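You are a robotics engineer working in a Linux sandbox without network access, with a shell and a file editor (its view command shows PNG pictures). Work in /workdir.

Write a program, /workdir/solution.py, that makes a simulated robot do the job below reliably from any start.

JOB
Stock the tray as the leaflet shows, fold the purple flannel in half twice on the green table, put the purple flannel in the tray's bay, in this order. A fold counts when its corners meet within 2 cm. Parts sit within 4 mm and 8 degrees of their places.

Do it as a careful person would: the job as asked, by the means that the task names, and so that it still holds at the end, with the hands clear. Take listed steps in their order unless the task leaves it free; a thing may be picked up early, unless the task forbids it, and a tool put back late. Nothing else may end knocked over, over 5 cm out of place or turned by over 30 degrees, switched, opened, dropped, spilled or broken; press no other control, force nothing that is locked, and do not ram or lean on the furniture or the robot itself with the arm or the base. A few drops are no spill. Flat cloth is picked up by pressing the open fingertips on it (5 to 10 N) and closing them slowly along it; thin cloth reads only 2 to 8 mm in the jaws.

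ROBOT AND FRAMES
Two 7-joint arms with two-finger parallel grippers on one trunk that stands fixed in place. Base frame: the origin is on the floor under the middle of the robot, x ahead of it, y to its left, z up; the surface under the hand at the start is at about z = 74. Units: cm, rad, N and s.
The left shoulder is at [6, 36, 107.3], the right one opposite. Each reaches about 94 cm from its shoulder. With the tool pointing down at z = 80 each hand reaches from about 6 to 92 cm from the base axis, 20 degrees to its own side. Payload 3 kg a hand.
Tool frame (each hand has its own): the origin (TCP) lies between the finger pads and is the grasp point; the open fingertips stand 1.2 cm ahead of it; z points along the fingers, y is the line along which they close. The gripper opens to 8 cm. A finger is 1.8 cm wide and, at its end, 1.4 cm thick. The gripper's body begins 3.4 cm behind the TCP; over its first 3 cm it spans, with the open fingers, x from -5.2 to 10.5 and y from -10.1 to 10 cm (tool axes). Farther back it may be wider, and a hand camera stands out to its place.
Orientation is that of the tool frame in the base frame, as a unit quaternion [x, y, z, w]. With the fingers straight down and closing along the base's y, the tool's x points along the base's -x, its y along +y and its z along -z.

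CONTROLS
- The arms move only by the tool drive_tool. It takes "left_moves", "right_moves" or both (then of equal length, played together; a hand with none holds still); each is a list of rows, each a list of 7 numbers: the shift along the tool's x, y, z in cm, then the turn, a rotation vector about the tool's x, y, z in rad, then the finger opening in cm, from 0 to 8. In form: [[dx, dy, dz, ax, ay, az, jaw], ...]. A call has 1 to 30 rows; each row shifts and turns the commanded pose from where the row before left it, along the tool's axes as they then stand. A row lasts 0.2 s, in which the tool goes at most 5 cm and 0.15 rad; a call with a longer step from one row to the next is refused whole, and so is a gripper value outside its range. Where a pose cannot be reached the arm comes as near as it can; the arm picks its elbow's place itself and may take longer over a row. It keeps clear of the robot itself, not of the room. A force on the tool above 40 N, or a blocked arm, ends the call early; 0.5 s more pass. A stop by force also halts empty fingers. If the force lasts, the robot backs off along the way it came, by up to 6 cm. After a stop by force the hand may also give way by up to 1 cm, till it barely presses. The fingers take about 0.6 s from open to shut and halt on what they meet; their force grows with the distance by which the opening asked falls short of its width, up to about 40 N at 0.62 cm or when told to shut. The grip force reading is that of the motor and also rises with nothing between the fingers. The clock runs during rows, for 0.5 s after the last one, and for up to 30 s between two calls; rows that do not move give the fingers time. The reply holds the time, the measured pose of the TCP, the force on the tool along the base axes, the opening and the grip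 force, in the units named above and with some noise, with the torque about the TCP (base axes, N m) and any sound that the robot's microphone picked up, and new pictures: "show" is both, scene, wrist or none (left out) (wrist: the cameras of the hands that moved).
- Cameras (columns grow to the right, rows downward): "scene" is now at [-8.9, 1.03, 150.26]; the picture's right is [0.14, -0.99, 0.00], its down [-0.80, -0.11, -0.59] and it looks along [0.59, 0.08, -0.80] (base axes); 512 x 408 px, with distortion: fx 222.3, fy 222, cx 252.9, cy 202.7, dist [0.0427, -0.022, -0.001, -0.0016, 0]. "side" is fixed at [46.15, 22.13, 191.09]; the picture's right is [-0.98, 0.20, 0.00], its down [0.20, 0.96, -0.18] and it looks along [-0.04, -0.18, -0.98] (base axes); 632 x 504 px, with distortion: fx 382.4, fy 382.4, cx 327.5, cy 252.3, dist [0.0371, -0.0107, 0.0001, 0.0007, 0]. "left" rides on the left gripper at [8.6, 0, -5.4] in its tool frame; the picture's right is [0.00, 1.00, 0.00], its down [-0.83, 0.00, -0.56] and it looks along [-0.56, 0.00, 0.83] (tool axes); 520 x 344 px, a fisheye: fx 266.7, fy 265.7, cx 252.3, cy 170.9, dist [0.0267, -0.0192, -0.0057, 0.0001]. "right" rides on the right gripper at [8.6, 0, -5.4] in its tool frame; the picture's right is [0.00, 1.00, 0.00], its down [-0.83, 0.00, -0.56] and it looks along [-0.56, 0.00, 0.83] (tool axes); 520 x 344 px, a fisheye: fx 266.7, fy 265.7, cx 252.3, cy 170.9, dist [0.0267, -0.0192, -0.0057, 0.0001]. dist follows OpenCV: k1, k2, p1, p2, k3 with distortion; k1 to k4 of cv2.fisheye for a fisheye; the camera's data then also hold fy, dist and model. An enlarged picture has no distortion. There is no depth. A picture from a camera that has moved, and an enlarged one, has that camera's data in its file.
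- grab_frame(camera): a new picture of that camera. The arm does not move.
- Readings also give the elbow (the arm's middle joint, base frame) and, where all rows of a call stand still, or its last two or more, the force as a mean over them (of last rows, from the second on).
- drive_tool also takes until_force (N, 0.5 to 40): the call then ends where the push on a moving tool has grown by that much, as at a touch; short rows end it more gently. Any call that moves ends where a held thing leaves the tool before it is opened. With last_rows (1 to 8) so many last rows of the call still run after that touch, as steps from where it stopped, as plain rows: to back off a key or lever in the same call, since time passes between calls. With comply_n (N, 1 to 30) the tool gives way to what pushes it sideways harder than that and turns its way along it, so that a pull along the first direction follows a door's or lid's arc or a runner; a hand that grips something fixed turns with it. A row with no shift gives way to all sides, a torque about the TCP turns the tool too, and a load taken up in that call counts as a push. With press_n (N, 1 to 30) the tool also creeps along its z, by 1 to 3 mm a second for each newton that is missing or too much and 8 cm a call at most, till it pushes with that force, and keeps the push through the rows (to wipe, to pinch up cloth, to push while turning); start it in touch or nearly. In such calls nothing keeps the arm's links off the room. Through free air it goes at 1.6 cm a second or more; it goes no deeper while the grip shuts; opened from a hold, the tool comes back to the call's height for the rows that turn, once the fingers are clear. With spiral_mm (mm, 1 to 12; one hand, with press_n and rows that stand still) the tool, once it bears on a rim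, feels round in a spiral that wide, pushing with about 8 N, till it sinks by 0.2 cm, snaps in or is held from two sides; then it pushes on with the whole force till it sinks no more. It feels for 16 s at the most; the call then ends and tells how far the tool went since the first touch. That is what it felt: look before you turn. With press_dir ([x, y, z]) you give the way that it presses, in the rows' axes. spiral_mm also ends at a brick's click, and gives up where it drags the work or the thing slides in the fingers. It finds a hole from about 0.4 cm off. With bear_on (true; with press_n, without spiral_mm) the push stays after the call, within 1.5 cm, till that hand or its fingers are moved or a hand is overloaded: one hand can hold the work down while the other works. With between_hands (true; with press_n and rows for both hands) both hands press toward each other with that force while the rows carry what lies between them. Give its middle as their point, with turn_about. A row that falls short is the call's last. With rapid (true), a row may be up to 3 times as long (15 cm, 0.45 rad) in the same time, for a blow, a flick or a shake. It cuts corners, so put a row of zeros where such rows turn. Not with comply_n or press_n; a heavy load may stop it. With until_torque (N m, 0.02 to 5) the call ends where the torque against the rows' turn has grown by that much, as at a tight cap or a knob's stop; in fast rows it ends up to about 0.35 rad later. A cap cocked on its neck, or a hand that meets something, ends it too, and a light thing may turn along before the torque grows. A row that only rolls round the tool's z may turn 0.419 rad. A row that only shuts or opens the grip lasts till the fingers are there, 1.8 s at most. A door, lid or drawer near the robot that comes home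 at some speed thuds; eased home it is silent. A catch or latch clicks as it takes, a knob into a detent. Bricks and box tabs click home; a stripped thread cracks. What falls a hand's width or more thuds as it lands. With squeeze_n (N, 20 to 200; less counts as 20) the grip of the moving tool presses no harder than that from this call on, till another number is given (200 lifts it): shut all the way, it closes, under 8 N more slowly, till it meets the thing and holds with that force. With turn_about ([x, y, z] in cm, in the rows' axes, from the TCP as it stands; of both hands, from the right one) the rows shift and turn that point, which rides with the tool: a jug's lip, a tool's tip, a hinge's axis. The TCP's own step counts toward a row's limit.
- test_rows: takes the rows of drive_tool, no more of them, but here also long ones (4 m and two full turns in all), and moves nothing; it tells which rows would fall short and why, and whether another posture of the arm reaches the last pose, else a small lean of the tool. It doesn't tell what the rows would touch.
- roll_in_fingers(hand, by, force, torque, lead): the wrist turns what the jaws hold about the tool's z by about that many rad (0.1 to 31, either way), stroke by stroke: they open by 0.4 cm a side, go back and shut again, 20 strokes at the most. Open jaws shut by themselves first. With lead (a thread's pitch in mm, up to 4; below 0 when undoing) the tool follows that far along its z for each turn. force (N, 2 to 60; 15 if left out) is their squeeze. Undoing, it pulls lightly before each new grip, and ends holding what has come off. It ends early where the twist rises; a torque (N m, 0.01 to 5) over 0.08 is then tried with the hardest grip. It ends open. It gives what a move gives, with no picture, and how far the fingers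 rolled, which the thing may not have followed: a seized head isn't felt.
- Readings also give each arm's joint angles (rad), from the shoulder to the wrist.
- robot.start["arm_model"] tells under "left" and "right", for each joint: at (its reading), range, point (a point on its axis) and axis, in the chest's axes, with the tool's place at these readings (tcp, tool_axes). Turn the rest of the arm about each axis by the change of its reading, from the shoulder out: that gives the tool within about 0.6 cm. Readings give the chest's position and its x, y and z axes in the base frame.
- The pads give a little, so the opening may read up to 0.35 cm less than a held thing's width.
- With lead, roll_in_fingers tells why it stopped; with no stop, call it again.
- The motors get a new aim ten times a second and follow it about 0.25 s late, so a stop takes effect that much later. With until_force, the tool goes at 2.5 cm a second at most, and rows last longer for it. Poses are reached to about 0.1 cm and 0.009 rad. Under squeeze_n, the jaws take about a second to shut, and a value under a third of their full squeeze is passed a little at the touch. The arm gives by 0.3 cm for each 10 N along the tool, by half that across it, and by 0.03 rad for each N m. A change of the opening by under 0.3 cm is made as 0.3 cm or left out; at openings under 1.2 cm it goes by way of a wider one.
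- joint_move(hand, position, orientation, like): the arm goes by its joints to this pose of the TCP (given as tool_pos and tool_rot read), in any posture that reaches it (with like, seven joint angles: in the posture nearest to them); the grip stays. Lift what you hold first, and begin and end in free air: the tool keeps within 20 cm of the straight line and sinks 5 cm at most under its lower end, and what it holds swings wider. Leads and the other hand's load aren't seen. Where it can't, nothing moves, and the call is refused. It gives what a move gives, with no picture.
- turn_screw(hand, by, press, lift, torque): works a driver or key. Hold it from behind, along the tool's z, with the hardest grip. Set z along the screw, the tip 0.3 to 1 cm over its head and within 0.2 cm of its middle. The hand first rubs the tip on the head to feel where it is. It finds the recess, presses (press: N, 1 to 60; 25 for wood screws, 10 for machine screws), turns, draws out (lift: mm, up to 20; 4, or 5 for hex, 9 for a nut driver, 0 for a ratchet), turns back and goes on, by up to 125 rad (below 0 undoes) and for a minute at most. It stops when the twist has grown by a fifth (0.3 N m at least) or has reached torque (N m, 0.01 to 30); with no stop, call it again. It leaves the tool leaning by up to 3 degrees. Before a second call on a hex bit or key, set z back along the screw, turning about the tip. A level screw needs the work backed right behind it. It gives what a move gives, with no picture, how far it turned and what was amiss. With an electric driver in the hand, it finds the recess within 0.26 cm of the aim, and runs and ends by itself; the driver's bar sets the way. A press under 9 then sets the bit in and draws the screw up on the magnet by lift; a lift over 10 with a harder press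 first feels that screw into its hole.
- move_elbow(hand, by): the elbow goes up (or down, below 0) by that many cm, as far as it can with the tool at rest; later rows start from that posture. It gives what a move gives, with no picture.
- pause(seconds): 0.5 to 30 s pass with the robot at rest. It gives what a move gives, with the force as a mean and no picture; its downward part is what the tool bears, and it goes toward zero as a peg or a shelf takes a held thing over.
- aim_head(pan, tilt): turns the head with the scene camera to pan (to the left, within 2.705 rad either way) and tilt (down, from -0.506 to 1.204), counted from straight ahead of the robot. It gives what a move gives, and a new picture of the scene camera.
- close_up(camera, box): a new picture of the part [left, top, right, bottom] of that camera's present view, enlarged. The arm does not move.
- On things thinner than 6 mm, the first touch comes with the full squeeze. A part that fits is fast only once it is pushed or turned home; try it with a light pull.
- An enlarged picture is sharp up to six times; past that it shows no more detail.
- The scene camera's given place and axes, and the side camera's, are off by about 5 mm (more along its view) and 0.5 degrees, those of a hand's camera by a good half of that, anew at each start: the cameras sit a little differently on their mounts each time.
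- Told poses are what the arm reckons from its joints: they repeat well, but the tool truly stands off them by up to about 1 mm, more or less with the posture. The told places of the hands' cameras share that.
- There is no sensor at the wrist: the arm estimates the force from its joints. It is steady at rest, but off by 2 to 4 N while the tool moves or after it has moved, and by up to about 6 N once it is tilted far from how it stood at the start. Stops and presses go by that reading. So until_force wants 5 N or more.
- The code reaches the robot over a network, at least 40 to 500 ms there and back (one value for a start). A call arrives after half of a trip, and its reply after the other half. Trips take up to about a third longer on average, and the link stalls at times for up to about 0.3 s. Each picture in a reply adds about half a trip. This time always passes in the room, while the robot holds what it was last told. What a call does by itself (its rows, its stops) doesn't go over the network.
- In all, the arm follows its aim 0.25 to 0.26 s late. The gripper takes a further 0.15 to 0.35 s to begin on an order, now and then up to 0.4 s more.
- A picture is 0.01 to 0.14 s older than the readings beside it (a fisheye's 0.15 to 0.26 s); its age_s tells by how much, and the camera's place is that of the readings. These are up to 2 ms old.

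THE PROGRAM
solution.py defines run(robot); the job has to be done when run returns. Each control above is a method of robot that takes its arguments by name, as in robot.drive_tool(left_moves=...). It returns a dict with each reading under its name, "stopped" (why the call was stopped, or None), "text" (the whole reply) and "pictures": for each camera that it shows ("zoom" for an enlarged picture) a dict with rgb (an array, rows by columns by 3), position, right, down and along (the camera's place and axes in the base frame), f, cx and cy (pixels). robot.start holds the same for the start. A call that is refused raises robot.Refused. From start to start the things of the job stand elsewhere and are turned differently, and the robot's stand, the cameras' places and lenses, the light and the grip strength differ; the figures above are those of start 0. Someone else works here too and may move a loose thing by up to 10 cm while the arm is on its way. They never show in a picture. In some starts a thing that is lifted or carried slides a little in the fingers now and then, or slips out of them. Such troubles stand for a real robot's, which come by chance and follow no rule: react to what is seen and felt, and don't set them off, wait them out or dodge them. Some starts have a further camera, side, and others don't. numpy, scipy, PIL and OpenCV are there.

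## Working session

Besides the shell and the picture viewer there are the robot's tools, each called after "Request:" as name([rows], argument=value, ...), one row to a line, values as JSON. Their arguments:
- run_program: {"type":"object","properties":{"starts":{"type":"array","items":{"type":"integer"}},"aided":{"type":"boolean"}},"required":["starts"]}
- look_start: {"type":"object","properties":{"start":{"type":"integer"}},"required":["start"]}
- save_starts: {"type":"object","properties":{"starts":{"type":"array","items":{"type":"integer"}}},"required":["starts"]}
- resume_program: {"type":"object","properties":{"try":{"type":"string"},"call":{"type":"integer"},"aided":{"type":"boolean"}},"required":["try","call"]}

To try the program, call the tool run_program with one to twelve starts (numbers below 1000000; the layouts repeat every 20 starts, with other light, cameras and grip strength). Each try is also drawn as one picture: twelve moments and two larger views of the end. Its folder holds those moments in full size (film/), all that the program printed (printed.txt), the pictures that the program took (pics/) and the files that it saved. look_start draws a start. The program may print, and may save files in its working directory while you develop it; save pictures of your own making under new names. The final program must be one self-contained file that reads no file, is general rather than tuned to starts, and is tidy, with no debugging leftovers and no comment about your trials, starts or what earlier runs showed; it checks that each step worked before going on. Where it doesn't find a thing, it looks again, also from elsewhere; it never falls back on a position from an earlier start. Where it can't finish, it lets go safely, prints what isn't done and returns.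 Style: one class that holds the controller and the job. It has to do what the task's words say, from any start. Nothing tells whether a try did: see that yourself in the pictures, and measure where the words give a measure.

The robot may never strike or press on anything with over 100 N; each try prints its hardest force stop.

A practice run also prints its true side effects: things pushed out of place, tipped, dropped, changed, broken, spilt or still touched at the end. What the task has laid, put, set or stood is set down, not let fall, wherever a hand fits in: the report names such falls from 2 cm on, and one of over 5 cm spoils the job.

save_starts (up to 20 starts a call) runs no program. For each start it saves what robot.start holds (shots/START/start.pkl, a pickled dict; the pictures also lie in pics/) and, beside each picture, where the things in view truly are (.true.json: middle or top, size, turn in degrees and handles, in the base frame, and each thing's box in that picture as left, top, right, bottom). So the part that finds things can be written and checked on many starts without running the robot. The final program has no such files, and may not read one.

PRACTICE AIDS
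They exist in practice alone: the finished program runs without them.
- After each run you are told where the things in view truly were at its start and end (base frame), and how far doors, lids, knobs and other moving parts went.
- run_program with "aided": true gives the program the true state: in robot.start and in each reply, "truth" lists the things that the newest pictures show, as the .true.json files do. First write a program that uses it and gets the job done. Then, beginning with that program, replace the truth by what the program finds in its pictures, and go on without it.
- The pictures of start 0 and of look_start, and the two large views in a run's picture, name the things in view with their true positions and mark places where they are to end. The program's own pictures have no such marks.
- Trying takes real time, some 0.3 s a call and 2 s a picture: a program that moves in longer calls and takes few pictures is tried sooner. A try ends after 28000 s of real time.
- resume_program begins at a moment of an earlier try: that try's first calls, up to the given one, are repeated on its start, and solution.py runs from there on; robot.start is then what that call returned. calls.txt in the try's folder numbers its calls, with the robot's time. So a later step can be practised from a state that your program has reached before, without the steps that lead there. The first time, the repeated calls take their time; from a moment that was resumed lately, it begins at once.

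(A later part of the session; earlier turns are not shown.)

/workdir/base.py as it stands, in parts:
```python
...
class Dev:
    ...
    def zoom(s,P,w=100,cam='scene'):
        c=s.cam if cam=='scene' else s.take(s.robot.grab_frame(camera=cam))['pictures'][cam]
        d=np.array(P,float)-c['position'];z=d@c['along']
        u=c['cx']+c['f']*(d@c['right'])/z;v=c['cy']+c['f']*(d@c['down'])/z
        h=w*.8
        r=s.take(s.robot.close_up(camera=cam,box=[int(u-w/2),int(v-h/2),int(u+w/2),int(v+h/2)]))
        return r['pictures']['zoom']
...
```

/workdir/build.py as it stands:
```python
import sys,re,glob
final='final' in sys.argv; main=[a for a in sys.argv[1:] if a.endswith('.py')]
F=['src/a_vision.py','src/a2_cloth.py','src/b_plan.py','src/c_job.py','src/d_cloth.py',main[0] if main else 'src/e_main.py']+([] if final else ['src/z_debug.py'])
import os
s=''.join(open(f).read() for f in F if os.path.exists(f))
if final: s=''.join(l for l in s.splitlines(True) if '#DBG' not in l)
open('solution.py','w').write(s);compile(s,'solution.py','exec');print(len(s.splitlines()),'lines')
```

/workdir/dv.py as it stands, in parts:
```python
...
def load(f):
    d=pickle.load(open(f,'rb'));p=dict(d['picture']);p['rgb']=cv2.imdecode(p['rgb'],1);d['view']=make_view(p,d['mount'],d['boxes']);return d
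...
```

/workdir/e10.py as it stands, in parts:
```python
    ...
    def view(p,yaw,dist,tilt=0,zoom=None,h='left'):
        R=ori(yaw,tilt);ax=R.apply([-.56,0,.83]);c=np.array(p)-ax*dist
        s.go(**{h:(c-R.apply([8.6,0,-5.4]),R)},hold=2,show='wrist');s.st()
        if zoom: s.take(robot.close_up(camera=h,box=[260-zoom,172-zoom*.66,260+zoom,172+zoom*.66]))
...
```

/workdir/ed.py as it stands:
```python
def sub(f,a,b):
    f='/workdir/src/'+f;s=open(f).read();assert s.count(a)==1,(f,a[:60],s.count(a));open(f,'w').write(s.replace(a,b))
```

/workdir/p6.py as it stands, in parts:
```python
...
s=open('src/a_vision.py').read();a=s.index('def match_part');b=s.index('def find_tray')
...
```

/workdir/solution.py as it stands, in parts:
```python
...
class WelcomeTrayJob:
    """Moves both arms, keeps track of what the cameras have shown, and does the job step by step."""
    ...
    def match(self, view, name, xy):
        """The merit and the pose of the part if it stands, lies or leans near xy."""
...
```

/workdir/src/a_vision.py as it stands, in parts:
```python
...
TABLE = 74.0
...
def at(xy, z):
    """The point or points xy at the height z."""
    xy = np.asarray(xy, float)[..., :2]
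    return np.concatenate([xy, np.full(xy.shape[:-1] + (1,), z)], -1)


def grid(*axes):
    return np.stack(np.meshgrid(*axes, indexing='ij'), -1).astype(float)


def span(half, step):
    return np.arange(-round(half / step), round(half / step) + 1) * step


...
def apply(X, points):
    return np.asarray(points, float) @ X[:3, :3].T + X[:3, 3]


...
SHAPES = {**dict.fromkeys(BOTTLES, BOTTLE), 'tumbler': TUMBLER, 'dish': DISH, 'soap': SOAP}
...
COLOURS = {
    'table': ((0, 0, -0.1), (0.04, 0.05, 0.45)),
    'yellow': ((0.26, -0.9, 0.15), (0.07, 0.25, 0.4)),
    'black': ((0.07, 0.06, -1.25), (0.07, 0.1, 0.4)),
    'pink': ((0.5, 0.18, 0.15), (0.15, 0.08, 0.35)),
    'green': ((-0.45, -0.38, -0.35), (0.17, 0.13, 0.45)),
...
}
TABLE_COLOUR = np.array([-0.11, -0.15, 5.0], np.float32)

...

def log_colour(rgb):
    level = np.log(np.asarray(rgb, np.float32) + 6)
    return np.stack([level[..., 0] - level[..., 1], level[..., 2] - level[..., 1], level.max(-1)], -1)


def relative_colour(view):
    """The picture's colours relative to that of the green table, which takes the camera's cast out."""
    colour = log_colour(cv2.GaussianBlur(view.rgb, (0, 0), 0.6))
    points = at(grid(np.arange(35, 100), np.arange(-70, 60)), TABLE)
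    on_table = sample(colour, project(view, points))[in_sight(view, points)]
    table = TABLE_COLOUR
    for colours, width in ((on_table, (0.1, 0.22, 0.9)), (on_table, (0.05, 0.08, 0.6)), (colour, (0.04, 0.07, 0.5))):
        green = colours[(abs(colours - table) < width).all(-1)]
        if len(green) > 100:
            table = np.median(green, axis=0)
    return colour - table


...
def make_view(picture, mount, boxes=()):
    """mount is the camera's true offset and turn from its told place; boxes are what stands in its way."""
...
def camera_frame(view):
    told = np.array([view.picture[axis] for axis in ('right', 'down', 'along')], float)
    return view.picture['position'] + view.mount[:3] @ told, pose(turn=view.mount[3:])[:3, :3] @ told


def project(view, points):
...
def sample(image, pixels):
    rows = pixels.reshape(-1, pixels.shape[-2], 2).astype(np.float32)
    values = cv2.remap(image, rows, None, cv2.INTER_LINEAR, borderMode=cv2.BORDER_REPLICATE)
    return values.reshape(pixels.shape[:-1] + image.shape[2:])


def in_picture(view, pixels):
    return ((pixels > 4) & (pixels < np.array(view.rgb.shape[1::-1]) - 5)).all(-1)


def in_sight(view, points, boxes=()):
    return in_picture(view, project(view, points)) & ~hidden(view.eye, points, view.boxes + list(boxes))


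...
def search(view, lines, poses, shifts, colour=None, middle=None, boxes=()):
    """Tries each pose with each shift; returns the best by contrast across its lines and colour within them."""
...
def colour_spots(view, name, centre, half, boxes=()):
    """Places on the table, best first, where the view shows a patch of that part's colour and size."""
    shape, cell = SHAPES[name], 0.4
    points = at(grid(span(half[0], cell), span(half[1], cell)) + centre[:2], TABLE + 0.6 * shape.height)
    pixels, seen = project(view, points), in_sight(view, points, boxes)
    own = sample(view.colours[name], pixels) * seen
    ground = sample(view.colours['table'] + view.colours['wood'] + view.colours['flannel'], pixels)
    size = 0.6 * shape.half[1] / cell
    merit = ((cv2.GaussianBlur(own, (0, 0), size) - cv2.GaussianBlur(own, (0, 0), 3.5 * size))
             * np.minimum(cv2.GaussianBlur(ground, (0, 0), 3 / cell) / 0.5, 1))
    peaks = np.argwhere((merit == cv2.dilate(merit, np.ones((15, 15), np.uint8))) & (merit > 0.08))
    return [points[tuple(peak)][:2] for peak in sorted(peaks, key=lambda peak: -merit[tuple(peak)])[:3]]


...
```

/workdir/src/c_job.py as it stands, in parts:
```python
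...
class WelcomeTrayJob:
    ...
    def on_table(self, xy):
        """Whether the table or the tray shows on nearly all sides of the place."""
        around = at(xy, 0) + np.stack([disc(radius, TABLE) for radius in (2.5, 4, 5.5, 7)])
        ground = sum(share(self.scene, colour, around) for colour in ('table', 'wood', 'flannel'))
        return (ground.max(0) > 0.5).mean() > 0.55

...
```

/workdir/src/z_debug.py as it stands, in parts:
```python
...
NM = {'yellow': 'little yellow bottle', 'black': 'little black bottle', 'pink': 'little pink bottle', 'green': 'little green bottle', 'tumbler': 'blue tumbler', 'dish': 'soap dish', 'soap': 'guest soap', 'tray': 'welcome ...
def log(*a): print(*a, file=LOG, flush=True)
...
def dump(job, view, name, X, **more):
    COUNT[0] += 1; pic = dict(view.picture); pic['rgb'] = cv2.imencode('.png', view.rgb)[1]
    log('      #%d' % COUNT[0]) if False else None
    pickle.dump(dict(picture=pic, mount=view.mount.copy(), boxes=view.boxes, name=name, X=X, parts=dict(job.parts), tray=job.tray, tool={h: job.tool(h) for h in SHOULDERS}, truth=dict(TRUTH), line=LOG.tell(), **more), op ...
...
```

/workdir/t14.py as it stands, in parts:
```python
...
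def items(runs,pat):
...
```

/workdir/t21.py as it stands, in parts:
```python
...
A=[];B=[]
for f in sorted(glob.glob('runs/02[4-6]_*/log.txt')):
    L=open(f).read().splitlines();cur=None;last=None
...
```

```bash
cd /workdir; cat > gj.py <<'E'
# when things moved, by the truth in the dumps
import sys,glob,pickle,numpy as np
for run in sys.argv[1:]:
    L=open(run+'/log.txt','rb').read();last={};out=[]
    for f in sorted(glob.glob(run+'/d*.pkl')):
        d=pickle.load(open(f,'rb'));lines=L[:d['line']].decode().splitlines();cur=[l for l in lines if ' t ' in l and not l.startswith(' ')]
        cur=cur[-1].split()[0] if cur else ''
        for n,t in d['truth'].items():
            if n in('purple flannel','green table',"tray's bay") or 'centre' not in t: continue
            c=np.array(t['centre'])
            if n in last and np.linalg.norm(c-last[n])>.6 and cur not in n: out.append('%s[%s] %s %s->%s tcp %s'%(f[-7:-4],cur,n.split()[-2 if 'bottle' in n else -1],last[n][:2],c[:2],d['tool']['left'][:3,3].round()))
            last[n]=c
    print(run[-11:],*out[:6],sep='\n   ')
E
python3 gj.py runs/035_start* | cut -c1-120; awk '/^dish/{p=1} /^state/{exit} p' runs/035_start88/log.txt | grep -v "tray 0\.[89]\|tray 1" | cut -c1-130 | head -50
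```

```text
35_start120
035_start86
   226[soap] tumbler [65.6 40. ]->[41.5 -4.8] tcp [41. -5. 83.]
   227[soap] tumbler [41.5 -4.8]->[41.6 -4.8] tcp [44. -7. 88.]
   268[state] soap [44.   6.5]->[44.5  9. ] tcp [49.  6. 81.]
   305[state] soap [44.5  9. ]->[43.7 13.8] tcp [61. 50. 96.]
   323[state] dish [55.9 19.5]->[55.3 18.4] tcp [ 61.  24. 109.]
035_start87
035_start88
   161[state] soap [ 50.9 -24.7]->[ 50.3 -15. ] tcp [61. 50. 96.]
   177[state] dish [60.4 10. ]->[61.6  9.5] tcp [ 61.  10. 109.]
   177[state] soap [ 50.3 -15. ]->[ 51.8 -16.5] tcp [ 61.  10. 109.]
035_start89
035_start90
035_start91
035_start92
   086[state] green [68.4 32.1]->[68.3 27.8] tcp [61. 50. 96.]
   086[state] pink [63.2 32.1]->[63.  27.8] tcp [61. 50. 96.]
   086[state] black [57.8 32.2]->[57.6 27.8] tcp [61. 50. 96.]
   086[state] yellow [52.4 32.1]->[52.1 27.8] tcp [61. 50. 96.]
   086[state] tumbler [65.6 25.1]->[65.4 20.9] tcp [61. 50. 96.]
   086[state] dish [55.6 25.2]->[55.4 20.9] tcp [61. 50. 96.]
035_start93
035_start94
035_start95
035_start96
dish t 615.8
  plan cost 0.9 pitch 0 yaw -90 spot [60.49  9.83 74.6 ] tilt 0
  sight dish 0.93 E[-0.05 -0.06  0.  ] y-0 t0/0
  plan cost 0.7 pitch 0 yaw -90 spot [60.49  9.83 74.6 ] tilt 0
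  sight dish 0.92 E[-0.07 -0.05  0.  ] y-0 t0/0
  held 0.69 0.69 0.64 dev [-0.22  0.05  0.16][ 0. -0. -0.] E[-0.01 -0.34 -0.26] y-0 t0/0
  grip 0.2 39.7
  held 0.84 0.72 0.74 dev [-0.05 -0.03 -0.05][ 0. -0. -1.] E[ 0.03 -0.06 -0.04] y1 t1/0
  down (0, 0) above -0.03 [0.4, 1.9, 0.4]
  sight dish 0.94 E[-0.08 -0.07  0.  ] y0 t0/0
  check [  4.93 -15.27   0.  ] turn 59.9 doubt 0
dish t 642.8
  plan cost 0.8 pitch 0 yaw -30 spot [60.49  9.83 74.6 ] tilt 0
  sight dish 0.94 E[-0.08 -0.07  0.  ] y0 t0/0
  plan cost 0.8 pitch 0 yaw -30 spot [60.49  9.83 74.6 ] tilt 0
  sight dish 0.93 E[-0.09 -0.1   0.  ] y0 t0/0
  held 0.63 0.76 0.61 dev [-0.12  0.11  0.  ][-0.  0. -0.] E[ 0.03 -0.1  -0.02] y0 t1/0
  grip 0.2 38.6
  held 0.82 0.79 0.79 dev [-0.03 -0.05  0.01][ 0. -1. -0.] E[ 0.07 -0.04  0.  ] y1 t0/0
  down (0, 0) above 0.01 [0.5, 2.2, 1.9]
  sight dish 0.93 E[-0.01 -0.04  0.  ] y0 t0/0
  check [  4.89 -15.24   0.  ] turn 59.9 doubt 0
dish t 665.7
  plan cost 0.8 pitch 0 yaw -30 spot [60.49  9.83 74.6 ] tilt 0
  sight dish 0.93 E[-0.   -0.03  0.  ] y0 t0/0
  plan cost 0.8 pitch 0 yaw -30 spot [60.49  9.83 74.6 ] tilt 0
  sight dish 0.93 E[-0.02 -0.02  0.  ] y0 t0/0
  held 0.65 0.75 0.81 dev [-0.13  0.01  0.01][-0. -0. -0.] E[ 0.07 -0.03 -0.05] y0 t0/0
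  grip 0.2 38.7
  held 0.83 0.68 0.72 dev [-0.14 -0.06 -0.  ][ 0.  1. -0.] E[ 0.09 -0.09 -0.06] y0 t1/0
  down (0, 0) above 0.01 [0.4, 1.8, 1.3]
  sight dish 0.94 E[-0.02 -0.1   0.  ] y0 t0/0
  check [  4.89 -15.3    0.  ] turn 60.1 doubt 0
dish t 689.2
  plan cost 0.8 pitch 0 yaw -30 spot [60.49  9.83 74.6 ] tilt 0
  sight dish 0.94 E[-0.03 -0.08  0.  ] y1 t0/0
  plan cost 0.8 pitch 0 yaw -29 spot [60.49  9.83 74.6 ] tilt 0
  sight dish 0.95 E[-0.03 -0.11  0.  ] y0 t0/0
  held 0.66 0.74 0.73 dev [-0.06 -0.03 -0.02][-0. -0. -0.] E[ 0.03 -0.1  -0.03] y1 t0/0
  grip 0.2 38.8
  held 0.82 0.78 0.74 dev [-0.03 -0.03  0.  ][ 0. -0. -0.] E[ 0.04 -0.09 -0.  ] y0 t1/0
  down (0, 0) above -0.03 [0.7, 3.8, 1.3]
  sight dish 0.93 E[-0.05 -0.11  0.  ] y1 t0/0
  check [  4.96 -15.31   0.  ] turn 59.8 doubt 0
dish t 712.5
  plan cost 0.8 pitch 0 yaw -30 spot [60.49  9.83 74.6 ] tilt 0
  sight dish 0.91 E[-0.06 -0.11  0.  ] y1 t0/0
  plan cost 0.8 pitch 0 yaw -30 spot [60.49  9.83 74.6 ] tilt 0
  sight dish 0.94 E[-0.06 -0.09  0.  ] y1 t0/0
  held 0.65 0.78 0.70 dev [-0.19  0.06  0.1 ][-0. -0. -0.] E[ 0.08 -0.1  -0.06] y1 t0/0
```

```bash
cd /workdir; awk '/^state/{exit} 1' runs/035_start86/log.txt | grep -v "tray 0\.[89]\|tray 1" > /tmp/l.txt; grep -n "^[a-z]* t " /tmp/l.txt | tr '\n' ' '; echo; awk '/^black/{n++} n==1||n==2' /tmp/l.txt | cut -c1-130 | head -24; echo ...;  awk '/^dish/{p=1} p' /tmp/l.txt | cut -c1-130 | head -60
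```

```text
8:yellow t 31.2 20:black t 64.8 42:pink t 136.0 54:green t 164.1 66:black t 191.1 83:black t 254.3 94:black t 295.8 105:black t 338.5 116:black t 382.2 160:black t 554.8 171:black t 597.7 193:black t 683.0 204:tumbler t 725.2 213:dish t 750.4 223:dish t 787.3 233:dish t 826.6 243:dish t 865.7 254:dish t 905.0 265:dish t 944.4 275:dish t 983.9 323:soap t 1133.3 334:soap t 1154.7 357:tumbler t 1214.2 366:soap t 1237.8 369:soap t 1250.2 372:soap t 1257.7 375:soap t 1265.2 380:soap t 1275.2 385:soap t 1286.6 390:soap t 1297.9 
black t 64.8
survey green 0.90 E[ 0.28 -0.15  0.  ] y-41 t0/0
survey tumbler 0.72 E[ 0.18 -0.09  0.  ] y0 t0/0
survey pink 0.83 E[ 0.01 -0.23  0.  ] y108 t0/0
  not seen black 0.00
  not seen black 0.53
  not seen black 0.52
  not seen black 0.46
  sight black 0.55 E[35.07 22.61 -2.67] y152 t90/0
  no plan
  not seen black 0.45
survey green 0.91 E[ 0.28 -0.15  0.  ] y-41 t0/0
survey tumbler 0.73 E[ 0.18 -0.08  0.  ] y0 t0/0
survey pink 0.84 E[ 0.01 -0.23  0.  ] y108 t0/0
  not seen black 0.00
  not seen black 0.53
  not seen black 0.51
  not seen black 0.39
  not seen black 0.46
  not seen black 0.49
  not seen black 0.00
  not seen black 0.41
pink t 136.0
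  plan cost 1.4 pitch 0 yaw -20 place yaw -40
...
dish t 750.4
survey soap 0.53 E[ 7.36 28.14  0.  ] y-58 t0/0
  not seen dish 0.00
  not seen dish 0.00
  not seen dish 0.00
  not seen dish 0.00
  not seen dish 0.00
  not seen dish 0.00
  not seen dish 0.00
  not seen dish 0.00
dish t 787.3
survey soap 0.53 E[ 7.37 29.08  0.  ] y-60 t0/0
  not seen dish 0.00
  not seen dish 0.00
  not seen dish 0.00
  not seen dish 0.00
  not seen dish 0.00
  not seen dish 0.00
  not seen dish 0.15
  not seen dish 0.00
dish t 826.6
survey soap 0.53 E[14.54  9.87  0.  ] y8 t0/0
  not seen dish 0.00
  not seen dish 0.00
  not seen dish 0.00
  not seen dish 0.00
  not seen dish 0.00
  not seen dish 0.00
  not seen dish 0.29
  not seen dish 0.00
dish t 865.7
survey black 0.58 E[ 17.58 -10.84   2.2 ] y-31 t0/0
survey soap 0.52 E[ 7.4  29.24  0.  ] y-61 t0/0
  not seen dish 0.00
  not seen dish 0.00
  not seen dish 0.00
  not seen dish 0.00
  not seen dish 0.00
  not seen dish 0.00
  not seen dish 0.37
  not seen dish 0.00
dish t 905.0
survey black 0.53 E[ 21.01 -10.6   -0.47] y-34 t90/0
survey soap 0.52 E[35.75 41.64  0.  ] y39 t0/0
  not seen dish 0.00
  not seen dish 0.00
  not seen dish 0.00
  not seen dish 0.00
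  not seen dish 0.00
  not seen dish 0.00
  not seen dish 0.00
  not seen dish 0.00
dish t 944.4
survey black 0.58 E[ 14.8  -19.01  -0.47] y96 t90/0
  not seen dish 0.00
  not seen dish 0.00
  not seen dish 0.00
  not seen dish 0.00
  not seen dish 0.00
  not seen dish 0.00
```

```bash
cd /workdir; cat > gk.py <<'E'
import sys,glob,pickle,numpy as np
run=sys.argv[1];L=open(run+'/log.txt','rb').read()
for k in range(int(sys.argv[2]),int(sys.argv[3])+1):
    d=pickle.load(open(run+'/d%03d.pkl'%k,'rb'));T=d['truth']
    print(k,L[:d['line']].decode().splitlines()[-1][:50],'L',d['tool']['left'][:3,3].round(),'R',d['tool']['right'][:3,3].round(),*[(T[n]['centre'][:2],T[n]['yaw']) for n in sys.argv[4:]], {n:X[:2,3].round(1).tolist() for n,X in d['parts'].items() if any(n in a for a in sys.argv[4:])})
E
python3 gk.py runs/035_start92 80 88 'little green bottle' 'little pink bottle' | cut -c1-200; python3 gk.py runs/035_start88 43 43 'blue tumbler' 'little green bottle'; head -12 runs/035_start88/log.txt | cut -c1-100; grep -n "G19\|GAP 19" -B14 runs/035_start92/log.txt | cut -c1-150 | head -30
```

```text
80   tray 0.94 E[-0.    0.11  0.  ] y0 t0/0 L [60. 17. 97.] R [ 35. -65. 112.] ([68.4, 32.1], -89.0) ([63.2, 32.1], -92.0) {'pink': [63.1, 32.2], 'green': [68.5, 32.3]}
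81   hover open 0.26 own [[39.9, -5.6, 74.3], [39.9,  L [43. -8. 85.] R [ 35. -65. 112.] ([68.4, 32.1], -89.0) ([63.2, 32.1], -92.0) {'pink': [63.0, 32.2], 'green': [68.4, 32.3]}
82   see open 0.31 own [[53.9, -1.0, 77.2], [52.2, 15 L [ 61.  10. 109.] R [ 35. -65. 112.] ([68.4, 32.1], -89.0) ([63.2, 32.1], -92.0) {'pink': [63.0, 32.2], 'green': [68.4, 32.3]}
83   hover open 0.31 own [[53.9, -1.0, 77.2], [52.2,  L [61. 50. 96.] R [55. -1. 84.] ([68.4, 32.1], -89.0) ([63.2, 32.1], -92.0) {'pink': [63.0, 32.2], 'green': [68.4, 32.3]}
84   see open 0.31 own [[54.1, -1.1, 77.2], [52.2, 15 L [61. 50. 96.] R [ 55.   2. 118.] ([68.4, 32.1], -89.0) ([63.2, 32.1], -92.0) {'pink': [63.0, 32.2], 'green': [68.4, 32.3]}
85   hover open 0.31 own [[54.1, -1.1, 77.2], [52.2,  L [61. 50. 96.] R [60. -3. 84.] ([68.4, 32.1], -89.0) ([63.2, 32.1], -92.0) {'pink': [63.0, 32.2], 'green': [68.4, 32.3]}
86   see open 0.5 own [[49.2, -81.0, 74.3], [45.0, -6 L [61. 50. 96.] R [ 56. -62. 118.] ([68.3, 27.8], -87.0) ([63.0, 27.8], -98.0) {'pink': [63.0, 32.2], 'green': [68.4, 32.3]}
87   hover open 0.5 own [[49.2, -81.0, 74.3], [45.0,  L [61. 50. 96.] R [ 69. -50.  84.] ([68.3, 27.8], -87.0) ([63.0, 27.8], -98.0) {'pink': [63.0, 32.2], 'green': [68.4, 32.3]}
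88   see open 0.48 own [[78.6, -43.7, 74.3], [58.0, - L [61. 50. 96.] R [ 60. -29. 118.] ([68.3, 27.8], -87.0) ([63.0, 27.8], -98.0) {'pink': [63.0, 32.2], 'green': [68.4, 32.3]}
43   sight green 0.69 E[ 0.02 -0.09  0.  ] y-35 t0/0 L [46. 23. 87.] R [ 35. -65. 112.] ([42.4, 19.2], -13.0) ([46.2, 22.8], -93.0) {'green': [46.2, 22.7], 'tumbler': [41.9, 10.5]}
calibrate left [ 0.21 -0.01 -0.26 -0.12 -0.25  0.28] 0.98 E[0.07 0.03 0.  ] y0 t0/0
calibrate scene [ 0.47 -0.2   0.61 -0.21  0.18  0.01] 0.99 E[0.07 0.03 0.  ] y0 t0/0
survey pink 0.82 E[-0.04 -0.13  0.  ] y176 t0/0
survey yellow 0.92 E[ 0.21 -0.07  0.  ] y100 t0/0
survey green 0.84 E[ 0.04 -0.13  0.  ] y-178 t0/0
survey tumbler 0.89 E[ 0.09 -0.04  0.  ] y0 t0/0
survey dish 0.88 E[ 0.21 -0.07  0.  ] y-0 t0/0
survey soap 0.68 E[0.2  0.05 0.  ] y2 t0/0
survey black 0.93 E[-0.02 -0.09  0.  ] y91 t0/0
yellow t 38.3
  plan cost 1.9 pitch 0 yaw -73 place yaw -30
  sight yellow 0.88 E[ 0.02 -0.08  0.  ] y80 t0/0
191-    pinch 2 1.2 5.4 z1.68
192-    servo [-0.11  0.03]
193-  servo2 open 0.26 own [[39.9, -5.6, 74.3], [40.7, -11.3, 80.1], [40.0, -8.6, 80.1], [40.4, -5.7, 74.9]]
194-    end [46.59 -8.75 77.83] first [ 38.75 -34.96] last [39.28 -4.92]
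195-  see open 0.26 own [[39.9, -5.6, 74.3], [39.9, -6.4, 76.6], [40.1, -5.2, 75.4], [40.2, -5.6, 74.8]] GAP 1.22
196-  elbow right [1.401, 0.021, -0.894, 1.944, 0.009, 1.573, -0.007] [13.31, -31.41, 138.8] [1.401, 0.021, -0.894, 1.944, 0.009, 1.573, -0.007] [13.3
197-  untangle right [1.401, 0.021, -0.894, 1.944, 0.009, 1.573, -0.007] [0.51 0.3  0.   2.   0.   1.2  0.  ]
198-state 2 t 519.7 area 240 [15.51 16.1 ] fill 0.96 [-11.55 -21.31]
199-  tray 0.94 E[-0.    0.11  0.  ] y0 t0/0
200-  hover open 0.26 own [[39.9, -5.6, 74.3], [39.9, -6.4, 76.6], [40.1, -5.2, 75.4], [40.2, -5.6, 74.8]]
201-    joints left [0.675, 0.387, 0.178, 2.246, 0.202, 0.365, 0.642]
202-    changed 0.01
203-    press 1.8 z2.15
204-    pinch 4 1.27 7.3 z2.33
205:  see open 0.31 own [[53.9, -1.0, 77.2], [52.2, 15.9, 76.9], [52.8, 17.7, 75.4], [53.9, 18.1, 74.9]] GAP 19.10
```

```bash
cd /workdir; head -9 runs/035_start86/log.txt | cut -c1-120; ls runs/035_start86/pics | grep png | head -14 | tr '\n' ' '; python3 - <<'E'
import cv2,glob,numpy as np
F=sorted(glob.glob('runs/035_start86/pics/*.png'))
Z=[f for f in F if 'zoom' in f][2:5]+[f for f in F if 'scene' in f][2:3]+[f for f in F if 'left' in f][12:14]
print(Z)
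I=[cv2.resize(cv2.imread(f),(500,380)) for f in Z]
cv2.imwrite('v/a.png',np.vstack([np.hstack(I[:3]),np.hstack(I[3:6])]))
E
```

```text
calibrate left [ 0.05  0.13  0.18  0.49 -0.28  0.28] 0.97 E[ 0.19 -0.01  0.  ] y0 t0/0
calibrate scene [ 0.08 -0.42  0.72 -0.25 -0.39  0.4 ] 1.00 E[ 0.19 -0.01  0.  ] y0 t0/0
survey pink 0.84 E[ 0.01 -0.23  0.  ] y108 t0/0
survey yellow 0.88 E[ 0.1 -0.2  0. ] y106 t0/0
survey soap 0.54 E[14.39  9.91  0.  ] y9 t0/0
survey green 0.91 E[ 0.28 -0.15  0.  ] y-42 t0/0
survey tumbler 0.73 E[ 0.18 -0.09  0.  ] y0 t0/0
yellow t 31.2
  plan cost 1.8 pitch 0 yaw -26 place yaw -30
000_left.png 000_right.png 000_scene.png 000_side.png 004_scene.png 005_scene.png 006_zoom.png 009_left.png 011_left.png 014_left.png 016_left.png 019_scene.png 020_zoom.png 021_scene.png ['runs/035_start86/pics/023_zoom.png', 'runs/035_start86/pics/024_zoom.png', 'runs/035_start86/pics/025_zoom.png', 'runs/035_start86/pics/005_scene.png', 'runs/035_start86/pics/059_left.png', 'runs/035_start86/pics/061_left.png']
```

View /workdir/v/a.png

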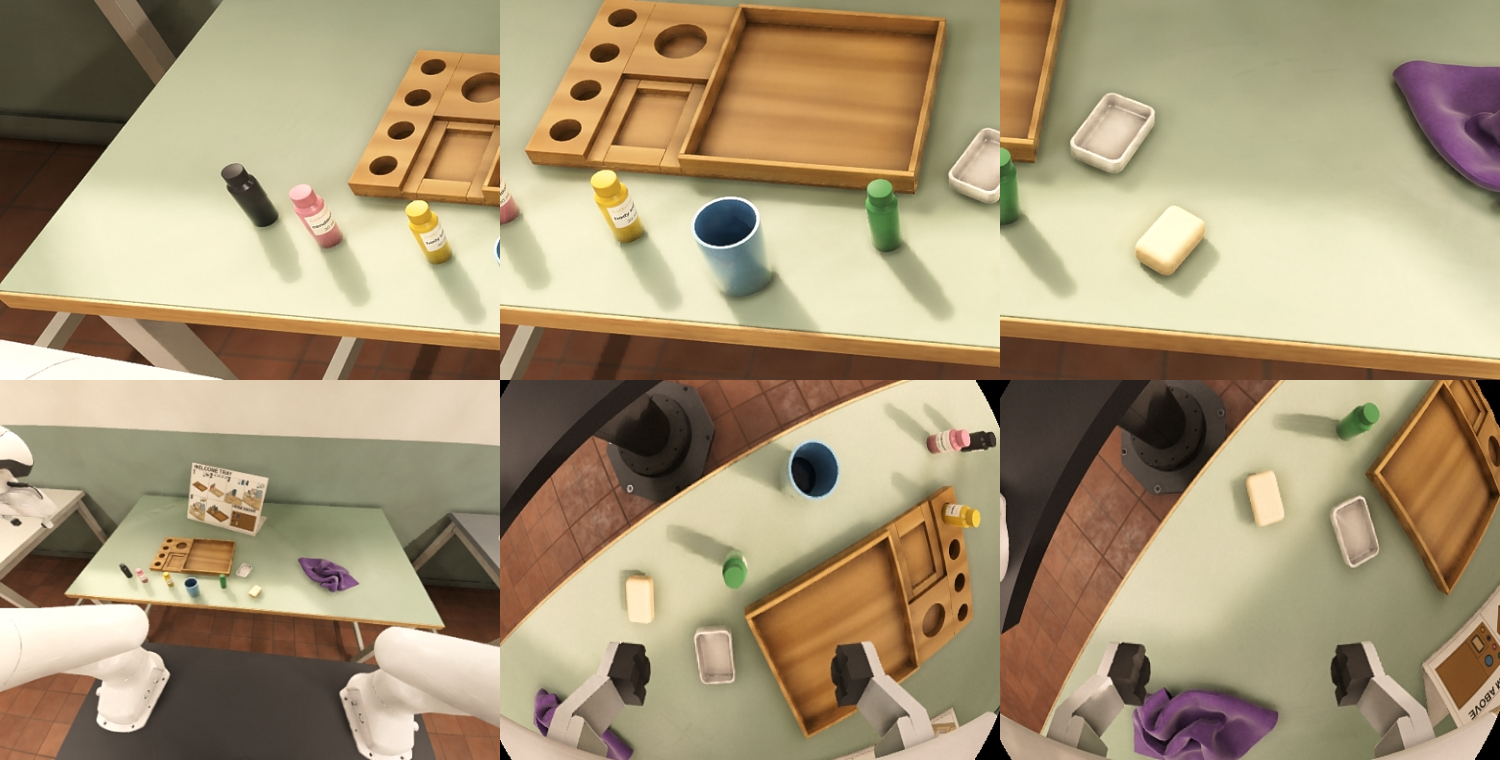

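```bash
cd /workdir; cat > t31.py <<'E'
from t7 import *
import json
from PIL import Image
def pic(f):
    p=json.load(open(f[:-4]+'.json'));p['rgb']=np.array(Image.open(f).convert('RGB'));return p
if __name__=='__main__':
  T={'black':(45.4,57.9,80.8),'dish':(52.8,7.6,75),'soap':(41.6,1.8,76.4),'pink':(43.4,50.2,81.5)}
  for f in ('023_zoom','025_zoom','005_scene','059_left','061_left'):
    p=pic('runs/035_start86/pics/%s.png'%f);v=make_view(p,np.zeros(6));c=log_colour(cv2.GaussianBlur(v.rgb,(0,0),.6));print(f,'table ref',(c-v.colour)[0,0])
    pts=at(grid(np.arange(36,100),np.arange(-50,60)),TABLE);on=sample(c,project(v,pts))[in_sight(v,pts)];print('  on table',np.percentile(on,(20,50,80),axis=0).T.ravel())
    for n,P in T.items():
        q=project(v,np.array([P],float))
        if in_picture(v,q)[0]: x,y=q[0].astype(int);print('  ',n,np.median(v.colour[y-2:y+3,x-2:x+3].reshape(-1,3),0),COLOURS[n][0],{k:round(float(m[y,x]),2) for k,m in v.colours.items() if m[y,x]>.1})
E
python3 t31.py
```

```text
023_zoom table ref [-0.11 -0.15  5.  ]
  on table [ 0.01  0.03  0.28 -0.48 -0.22 -0.17  5.14  5.35  5.48]
   black [ 0.15 -0.04  0.25] (0.07, 0.06, -1.25) {'dish': 0.48, 'soap': 0.47}
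   pink [0.28 0.02 0.4 ] (0.5, 0.18, 0.15) {'pink': 0.79}
025_zoom table ref [-0.11 -0.15  5.  ]
  on table [ 0.    0.01  0.02 -0.25 -0.22 -0.16  5.07  5.21  5.47]
   dish [0.19 0.04 0.5 ] (0.11, 0.08, 0.25) {'pink': 0.14, 'dish': 0.61, 'soap': 0.18}
   soap [0.11 0.01 0.56] (0.19, -0.12, 0.35) {'dish': 0.88}
005_scene table ref [ 0.   -0.21  5.02]
  on table [-0.01  0.01  0.24 -0.32 -0.25 -0.18  4.94  5.09  5.35]
   black [ 0.05  0.02 -0.08] (0.07, 0.06, -1.25) {'table': 0.8}
   dish [0.09 0.08 0.4 ] (0.11, 0.08, 0.25) {'dish': 0.96}
   soap [0.02 0.04 0.55] (0.19, -0.12, 0.35) {'table': 0.82, 'dish': 0.12}
   pink [0.11 0.07 0.39] (0.5, 0.18, 0.15) {'dish': 0.92}
059_left table ref [-0.11 -0.15  5.  ]
  on table [ 0.03  0.05  0.28 -0.37 -0.22 -0.16  4.96  5.18  5.37]
   black [ 0.28 -0.03 -1.13] (0.07, 0.06, -1.25) {'black': 0.14, 'wood': 0.12, 'floor': 0.58}
   dish [0.23 0.01 0.39] (0.11, 0.08, 0.25) {'pink': 0.24, 'soap': 0.59}
   soap [ 0.19 -0.03  0.56] (0.19, -0.12, 0.35) {'soap': 0.93}
   pink [0.46 0.13 0.55] (0.5, 0.18, 0.15) {'pink': 0.97}
061_left table ref [-0.11 -0.15  5.  ]
  on table [ 0.03  0.1   0.38 -0.58 -0.23 -0.16  4.82  5.06  5.28]
   dish [0.23 0.01 0.37] (0.11, 0.08, 0.25) {'pink': 0.18, 'soap': 0.66}
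   soap [ 0.21 -0.03  0.56] (0.19, -0.12, 0.35) {'soap': 0.93}
```

```bash
cd /workdir; cat > t32.py <<'E'
from t31 import *
import matplotlib; matplotlib.use('Agg')
E
python3 -c "import matplotlib; print(matplotlib.__version__)"; cat > t32.py <<'E'
from t31 import *
R={}
for f in sorted(glob.glob('runs/*/pics/000_scene.png'))+sorted(glob.glob('shots/*/pics/000_scene.png')):
    k=int(re.findall(r'(?:start|shots/)(\d+)',f)[0])
    if k in R: continue
    R[k]=[]
    for cam in ('scene','left','right'):
        p=pic(f.replace('scene',cam));v=SimpleNamespace(picture=p,rgb=p['rgb'],mount=np.zeros(6),boxes=[]);v.eye=camera_frame(v)[0]
        c=log_colour(cv2.GaussianBlur(v.rgb,(0,0),.6));pts=at(grid(np.arange(45,85),np.arange(-70,50)),TABLE);on=sample(c,project(v,pts))[in_sight(v,pts)]
        H=cv2.GaussianBlur(np.histogram2d(on[:,0],on[:,1],np.arange(-.5,.51,.01))[0],(0,0),2);m=np.array(np.unravel_index(H.argmax(),H.shape))*.01-.495
        g=on[(abs(on[:,:2]-m)<(.05,.08)).all(1)];R[k].append([*np.median(g,0),len(g)/len(on),np.percentile(g[:,2],95)])
A=np.array(list(R.values()));K=np.array(list(R));print(len(K))
for i,cam in enumerate(('scene','left','right')):
    print(cam,np.percentile(A[:,i],(0,3,25,50,75,97,100),axis=0).T, 'warm',K[np.argsort(-A[:,i,0])[:5]],'cool',K[np.argsort(A[:,i,0])[:4]],'bright',K[np.argsort(-A[:,i,4])[:5]],sep='\n')
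pickle.dump(R,open('/tmp/tab.pkl','wb'));print(R[86])
E
python3 t32.py; ls shots/100 shots/100/pics
```

```text
118
scene
[[-0.19 -0.17 -0.11 -0.09 -0.06 -0.02  0.01]
 [-0.28 -0.24 -0.21 -0.17 -0.12 -0.08 -0.  ]
 [ 4.68  4.81  4.97  5.09  5.18  5.36  5.45]
 [ 0.34  0.46  0.56  0.61  0.65  0.67  0.68]
 [ 4.81  4.95  5.18  5.28  5.36  5.53  5.56]]
warm
[ 69  86  70 101  16]
cool
[ 76  49  27 113]
bright
[ 28  51 104  57  41]
left
[[-0.16 -0.15 -0.11 -0.09 -0.06 -0.02  0.03]
 [-0.28 -0.27 -0.2  -0.17 -0.14 -0.09 -0.06]
 [ 4.55  4.72  4.93  5.04  5.15  5.34  5.47]
 [ 0.33  0.37  0.52  0.58  0.62  0.67  0.7 ]
 [ 4.66  4.91  5.07  5.2   5.29  5.48  5.54]]
warm
[86 34 38 90 70]
cool
[58 66 43 69]
bright
[ 51 101  29  37 115]
right
[[-0.17 -0.14 -0.1  -0.09 -0.06 -0.02  0.06]
 [-0.28 -0.25 -0.2  -0.17 -0.13 -0.08 -0.06]
 [ 4.73  4.87  4.97  5.1   5.18  5.37  5.41]
 [ 0.39  0.5   0.63  0.67  0.71  0.79  0.82]
 [ 4.86  5.    5.17  5.25  5.35  5.48  5.53]]
warm
[69 70 74 88 67]
cool
[108  54 106  55]
bright
[81 51 25 96 19]
[[np.float32(-0.0016392674), np.float32(-0.2306557), np.float32(5.125212), 0.6610416666666666, np.float32(5.3572927)], [np.float32(0.028800031), np.float32(-0.23443794), np.float32(5.0580316), 0.6109554933084345, np.float32(5.3232245)], [np.float32(-0.048393693), np.float32(-0.20786107), np.float32(5.141406), 0.74272, np.float32(5.261067)]]
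shots/100:
pics
start.pkl

shots/100/pics:
000_left.json
000_left.png
000_left.true.json
000_right.json
000_right.png
000_right.true.json
000_scene.json
000_scene.png
000_scene.true.json
000_side.json
000_side.png
000_side.true.jsonTraceback (most recent call last):
  File "<string>", line 1, in <module>
    import matplotlib; print(matplotlib.__version__)
    ^^^^^^^^^^^^^^^^^
ModuleNotFoundError: No module named 'matplotlib'
```

```bash
cd /workdir; cat > /tmp/e2.py <<'E'
import sys;sys.path.insert(0,'/workdir')
from ed import sub
sub('a_vision.py','''    table = TABLE_COLOUR
    for colours, width in ((on_table, (0.1, 0.22, 0.9)), (on_table, (0.05, 0.08, 0.6)), (colour, (0.04, 0.07, 0.5))):''',
'''    casts = grid(span(0.18, 0.02), span(0.2, 0.02), [0]).reshape(-1, 3)
    counts = (abs(on_table[::3, None] - TABLE_COLOUR - casts) < (0.03, 0.05, 0.9)).all(-1).sum(0) + 1
    table = np.float32(TABLE_COLOUR + casts[(counts * np.exp(-0.5 * (norm(casts, axis=1) / 0.09) ** 2)).argmax()])
    for colours, width in ((on_table, (0.05, 0.08, 0.9)), (on_table, (0.05, 0.08, 0.6)), (colour, (0.04, 0.07, 0.5))):''')
sub('a_vision.py','TABLE_COLOUR = np.array([-0.11, -0.15, 5.0], np.float32)','TABLE_COLOUR = np.array([-0.09, -0.17, 5.05])')
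E
python3 /tmp/e2.py; python3 build.py; cat > t33.py <<'E'
from t31 import *
def surveys():
    seen=set()
    for run in sorted(glob.glob('runs/02[4-6]_*')+glob.glob('runs/03[05]_*')):
        try:
            L=open(run+'/log.txt').read();m=re.search(r'calibrate scene \[(.*?)\]',L);mount=np.array(m[1].split(),float)
            d=pickle.load(open(run+'/d001.pkl','rb'))
        except Exception: continue
        Z=sorted(glob.glob(run+'/pics/*zoom.png'));n=[int(os.path.basename(z)[:3]) for z in Z]
        i=next((i for i in range(len(n)-2) if n[i+2]-n[i]==2),None)
        if i is None: continue
        yield run,d,mount,Z[i:i+3]
if __name__=='__main__':
    rows={'soap':[],'dish':[],'black':[]}
    for run,d,mount,Z in surveys():
        for z in Z:
            v=make_view(pic(z),mount);c=log_colour(cv2.GaussianBlur(v.rgb,(0,0),.6));ref=(c-v.colour)[0,0]
            for n,dz in (('soap',1.2),('dish',-.4),('black',0)):
                t=d['truth'][NM[n]];P=np.array(t['centre'])+(0,0,dz)+at(grid(span(.8,.2),span(.8,.2)).reshape(-1,2),0)*(n!='black')
                if n=='black': P=P+(0,0,2.6)
                if in_sight(v,P).all(): rows[n].append([int(run.split('start')[1]),*np.median(sample(v.colour,project(v,P)),0),*ref,np.median(sample(v.colours[n],project(v,P)))])
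    for n,A in rows.items():
        A=np.array(A);lv=A[:,3]+A[:,6];print(n,len(A),'p<.3',sorted(set(A[A[:,7]<.3,0].astype(int).tolist())))
        for lo,hi in ((0,5.2),(5.2,5.35),(5.35,5.45),(5.45,5.52),(5.52,5.555),(5.555,6)):
            s=(lv>=lo)&(lv<hi)
            if s.any(): print('  ',lo,hi,s.sum(),A[s,1:].mean(0),A[s,1:4].std(0))
    pickle.dump(rows,open('/tmp/rows.pkl','wb'))
E
python3 t33.py
```

```text
1956 lines
soap 65 p<.3 [70, 86]
   5.2 5.35 11 [ 0.21 -0.12  0.28 -0.09 -0.16  5.    0.94] [0.01 0.01 0.06]
   5.35 5.45 29 [ 0.18 -0.1   0.23 -0.09 -0.14  5.17  0.97] [0.02 0.02 0.08]
   5.45 5.52 16 [ 0.16 -0.08  0.22 -0.07 -0.14  5.25  0.93] [0.02 0.03 0.08]
   5.52 5.555 5 [ 0.13 -0.06  0.26 -0.04 -0.16  5.28  0.76] [0.02 0.03 0.08]
   5.555 6 4 [ 0.09 -0.02  0.24 -0.05 -0.16  5.32  0.51] [0.06 0.06 0.04]
dish 78 p<.3 []
   0 5.2 3 [ 0.12  0.1   0.16 -0.1  -0.17  4.97  0.94] [0.01 0.01 0.01]
   5.2 5.35 15 [ 0.11  0.1   0.24 -0.09 -0.17  5.05  0.95] [0.01 0.01 0.06]
   5.35 5.45 34 [ 0.1   0.09  0.2  -0.08 -0.13  5.21  0.94] [0.01 0.02 0.07]
   5.45 5.52 13 [ 0.08  0.1   0.24 -0.07 -0.14  5.23  0.9 ] [0.01 0.02 0.07]
   5.52 5.555 2 [ 0.06  0.11  0.32 -0.04 -0.14  5.23  0.8 ] [0.01 0.03 0.13]
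   5.555 6 11 [ 0.07  0.1   0.21 -0.07 -0.11  5.35  0.78] [0.02 0.04 0.05]
black 76 p<.3 [48]
   0 5.2 76 [ 0.09  0.07 -1.45 -0.07 -0.13  5.25  0.94] [0.03 0.05 0.31]
```

```bash
cd /workdir; cp solution.py /tmp/sol_before.py; cat > /tmp/e3.py <<'E'
import sys;sys.path.insert(0,'/workdir')
from ed import sub
sub('a_vision.py','''def log_colour(rgb):
    level = np.log(np.asarray(rgb, np.float32) + 6)
    return np.stack([level[..., 0] - level[..., 1], level[..., 2] - level[..., 1], level.max(-1)], -1)''',
'''def log_colour(rgb):
    """log(red / green), log(blue / green) and log(brightness), allowing for how colours pale near full white."""
    red, green, blue = np.moveaxis(np.log(np.asarray(rgb, np.float32) + 6), -1, 0)
    level = np.maximum(np.maximum(red, green), blue)
    paling = np.float32(np.interp(level, (5.35, 5.5, 5.56), (1, 0.78, 0.55)))
    return np.stack([(red - green) / paling, (blue - green) / paling, level], -1)''')
sub('a_vision.py','''    own = sample(view.colours[name], pixels) * seen
''','''    own = sample(view.colours[name], pixels) * seen
    if name in ('soap', 'dish'):
        level = sample(view.colour[..., 2], pixels)
        glare = (level - cv2.GaussianBlur(level, (0, 0), 4 / cell)) / 0.3
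        own = np.maximum(own, np.clip(glare, 0, 0.6) * sample(view.colours['table'], pixels) * seen)
''')
E
python3 /tmp/e3.py; python3 build.py; python3 t33.py; cat > t34.py <<'E'
from t33 import *
import time
for run,d,mount,Z in list(surveys())[int(sys.argv[1])::2]:
    j=WelcomeTrayJob.__new__(WelcomeTrayJob);j.tray=d['tray'];j.parts={};j.votes={}
    S=[f for f in sorted(glob.glob(run+'/pics/*scene.png')) if f<Z[0]][-1];bx=[d['boxes'][-1]];j.scene=make_view(pic(S),mount,bx)
    views=[make_view(pic(z),mount,bx) for z in Z];centres=[j.tray[:3,3]+(-8,y,0) for y in (27,-5,-37)];out=[]
    for name in sys.argv[2:]:
        found=[j.match(view,name,xy) for view,centre in zip(views,centres) for xy in colour_spots(view,name,centre,(34,28)) if j.on_table(xy)]
        c=np.array(d['truth'][NM[name]]['centre']);sc=[(m-.15*(X[2,3]>TABLE+.3),norm(apply(X,SHAPES[name].middle)-c)<1.2) for m,X in found]
        good=max([m for m,ok in sc if ok],default=0);bad=max([m for m,ok in sc if not ok],default=0)
        if good<max(bad+.12,.66): out.append('%s %.2f/%.2f'%(name,good,bad))
    print(run[-2:],*out,end=' | ',flush=True)
E
(timeout 570 python3 t34.py 0 soap dish black > /tmp/o0 2>&1 &  timeout 570 python3 t34.py 1 soap dish black > /tmp/o1 2>&1; wait); cat /tmp/o0; echo; cat /tmp/o1
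```

```text
1963 lines
soap 65 p<.3 [86]
   5.2 5.35 11 [ 0.21 -0.12  0.28 -0.09 -0.16  5.    0.94] [0.01 0.01 0.06]
   5.35 5.45 29 [ 0.19 -0.12  0.23 -0.09 -0.14  5.17  0.96] [0.02 0.02 0.08]
   5.45 5.52 16 [ 0.18 -0.14  0.21 -0.07 -0.14  5.26  0.91] [0.02 0.04 0.09]
   5.52 5.555 5 [ 0.19 -0.19  0.26 -0.05 -0.17  5.28  0.77] [0.03 0.03 0.08]
   5.555 6 4 [ 0.13 -0.16  0.21 -0.05 -0.15  5.35  0.58] [0.08 0.08 0.02]
dish 78 p<.3 []
   0 5.2 3 [ 0.12  0.1   0.16 -0.1  -0.17  4.97  0.94] [0.01 0.01 0.01]
   5.2 5.35 15 [ 0.11  0.1   0.24 -0.09 -0.17  5.05  0.95] [0.01 0.01 0.06]
   5.35 5.45 34 [ 0.1   0.08  0.2  -0.08 -0.13  5.21  0.94] [0.01 0.01 0.07]
   5.45 5.52 13 [ 0.08  0.1   0.24 -0.07 -0.14  5.23  0.9 ] [0.01 0.02 0.07]
   5.52 5.555 2 [ 0.07  0.09  0.31 -0.04 -0.15  5.24  0.88] [0.   0.03 0.12]
   5.555 6 11 [ 0.08  0.09  0.18 -0.07 -0.1   5.38  0.82] [0.02 0.04 0.05]
black 76 p<.3 [48]
   0 5.2 76 [ 0.09  0.07 -1.45 -0.07 -0.13  5.25  0.94] [0.03 0.05 0.31]
38 soap 0.00/0.83 dish 0.00/0.93 black 0.00/0.82 | 40 soap 0.66/0.55 | 42 | 44 | 46 | 48 soap 0.00/0.62 dish 0.00/0.84 black 0.00/0.92 | 50 | 52 | 54 soap 0.61/0.38 | 56 black 0.00/0.39 | 58 | 60 | 62 | 64 | 66 | 68 | 70 | 72 | 74 | 76 | 78 | 80 | 82 | 84 soap 0.69/0.62 | 20 | 87 | 89 soap 0.64/0.42 | 91 | 93 | 95 soap 0.66/0.46 | 
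39 | 41 soap 0.61/0.38 | 43 | 45 | 47 | 49 soap 0.00/0.65 dish 0.79/0.78 black 0.00/0.85 | 51 | 53 | 55 | 57 soap 0.64/0.48 | 59 | 61 soap 0.63/0.36 | 63 | 65 | 67 | 69 | 71 | 73 | 75 dish 0.00/0.28 | 77 | 79 | 81 soap 0.64/0.42 | 83 soap 0.66/0.66 | 85 soap 0.64/0.48 dish 0.00/0.27 | 86 soap 0.00/0.38 | 88 soap 0.65/0.36 | 90 | 92 | 94 soap 0.57/0.33 | 96 | 
```

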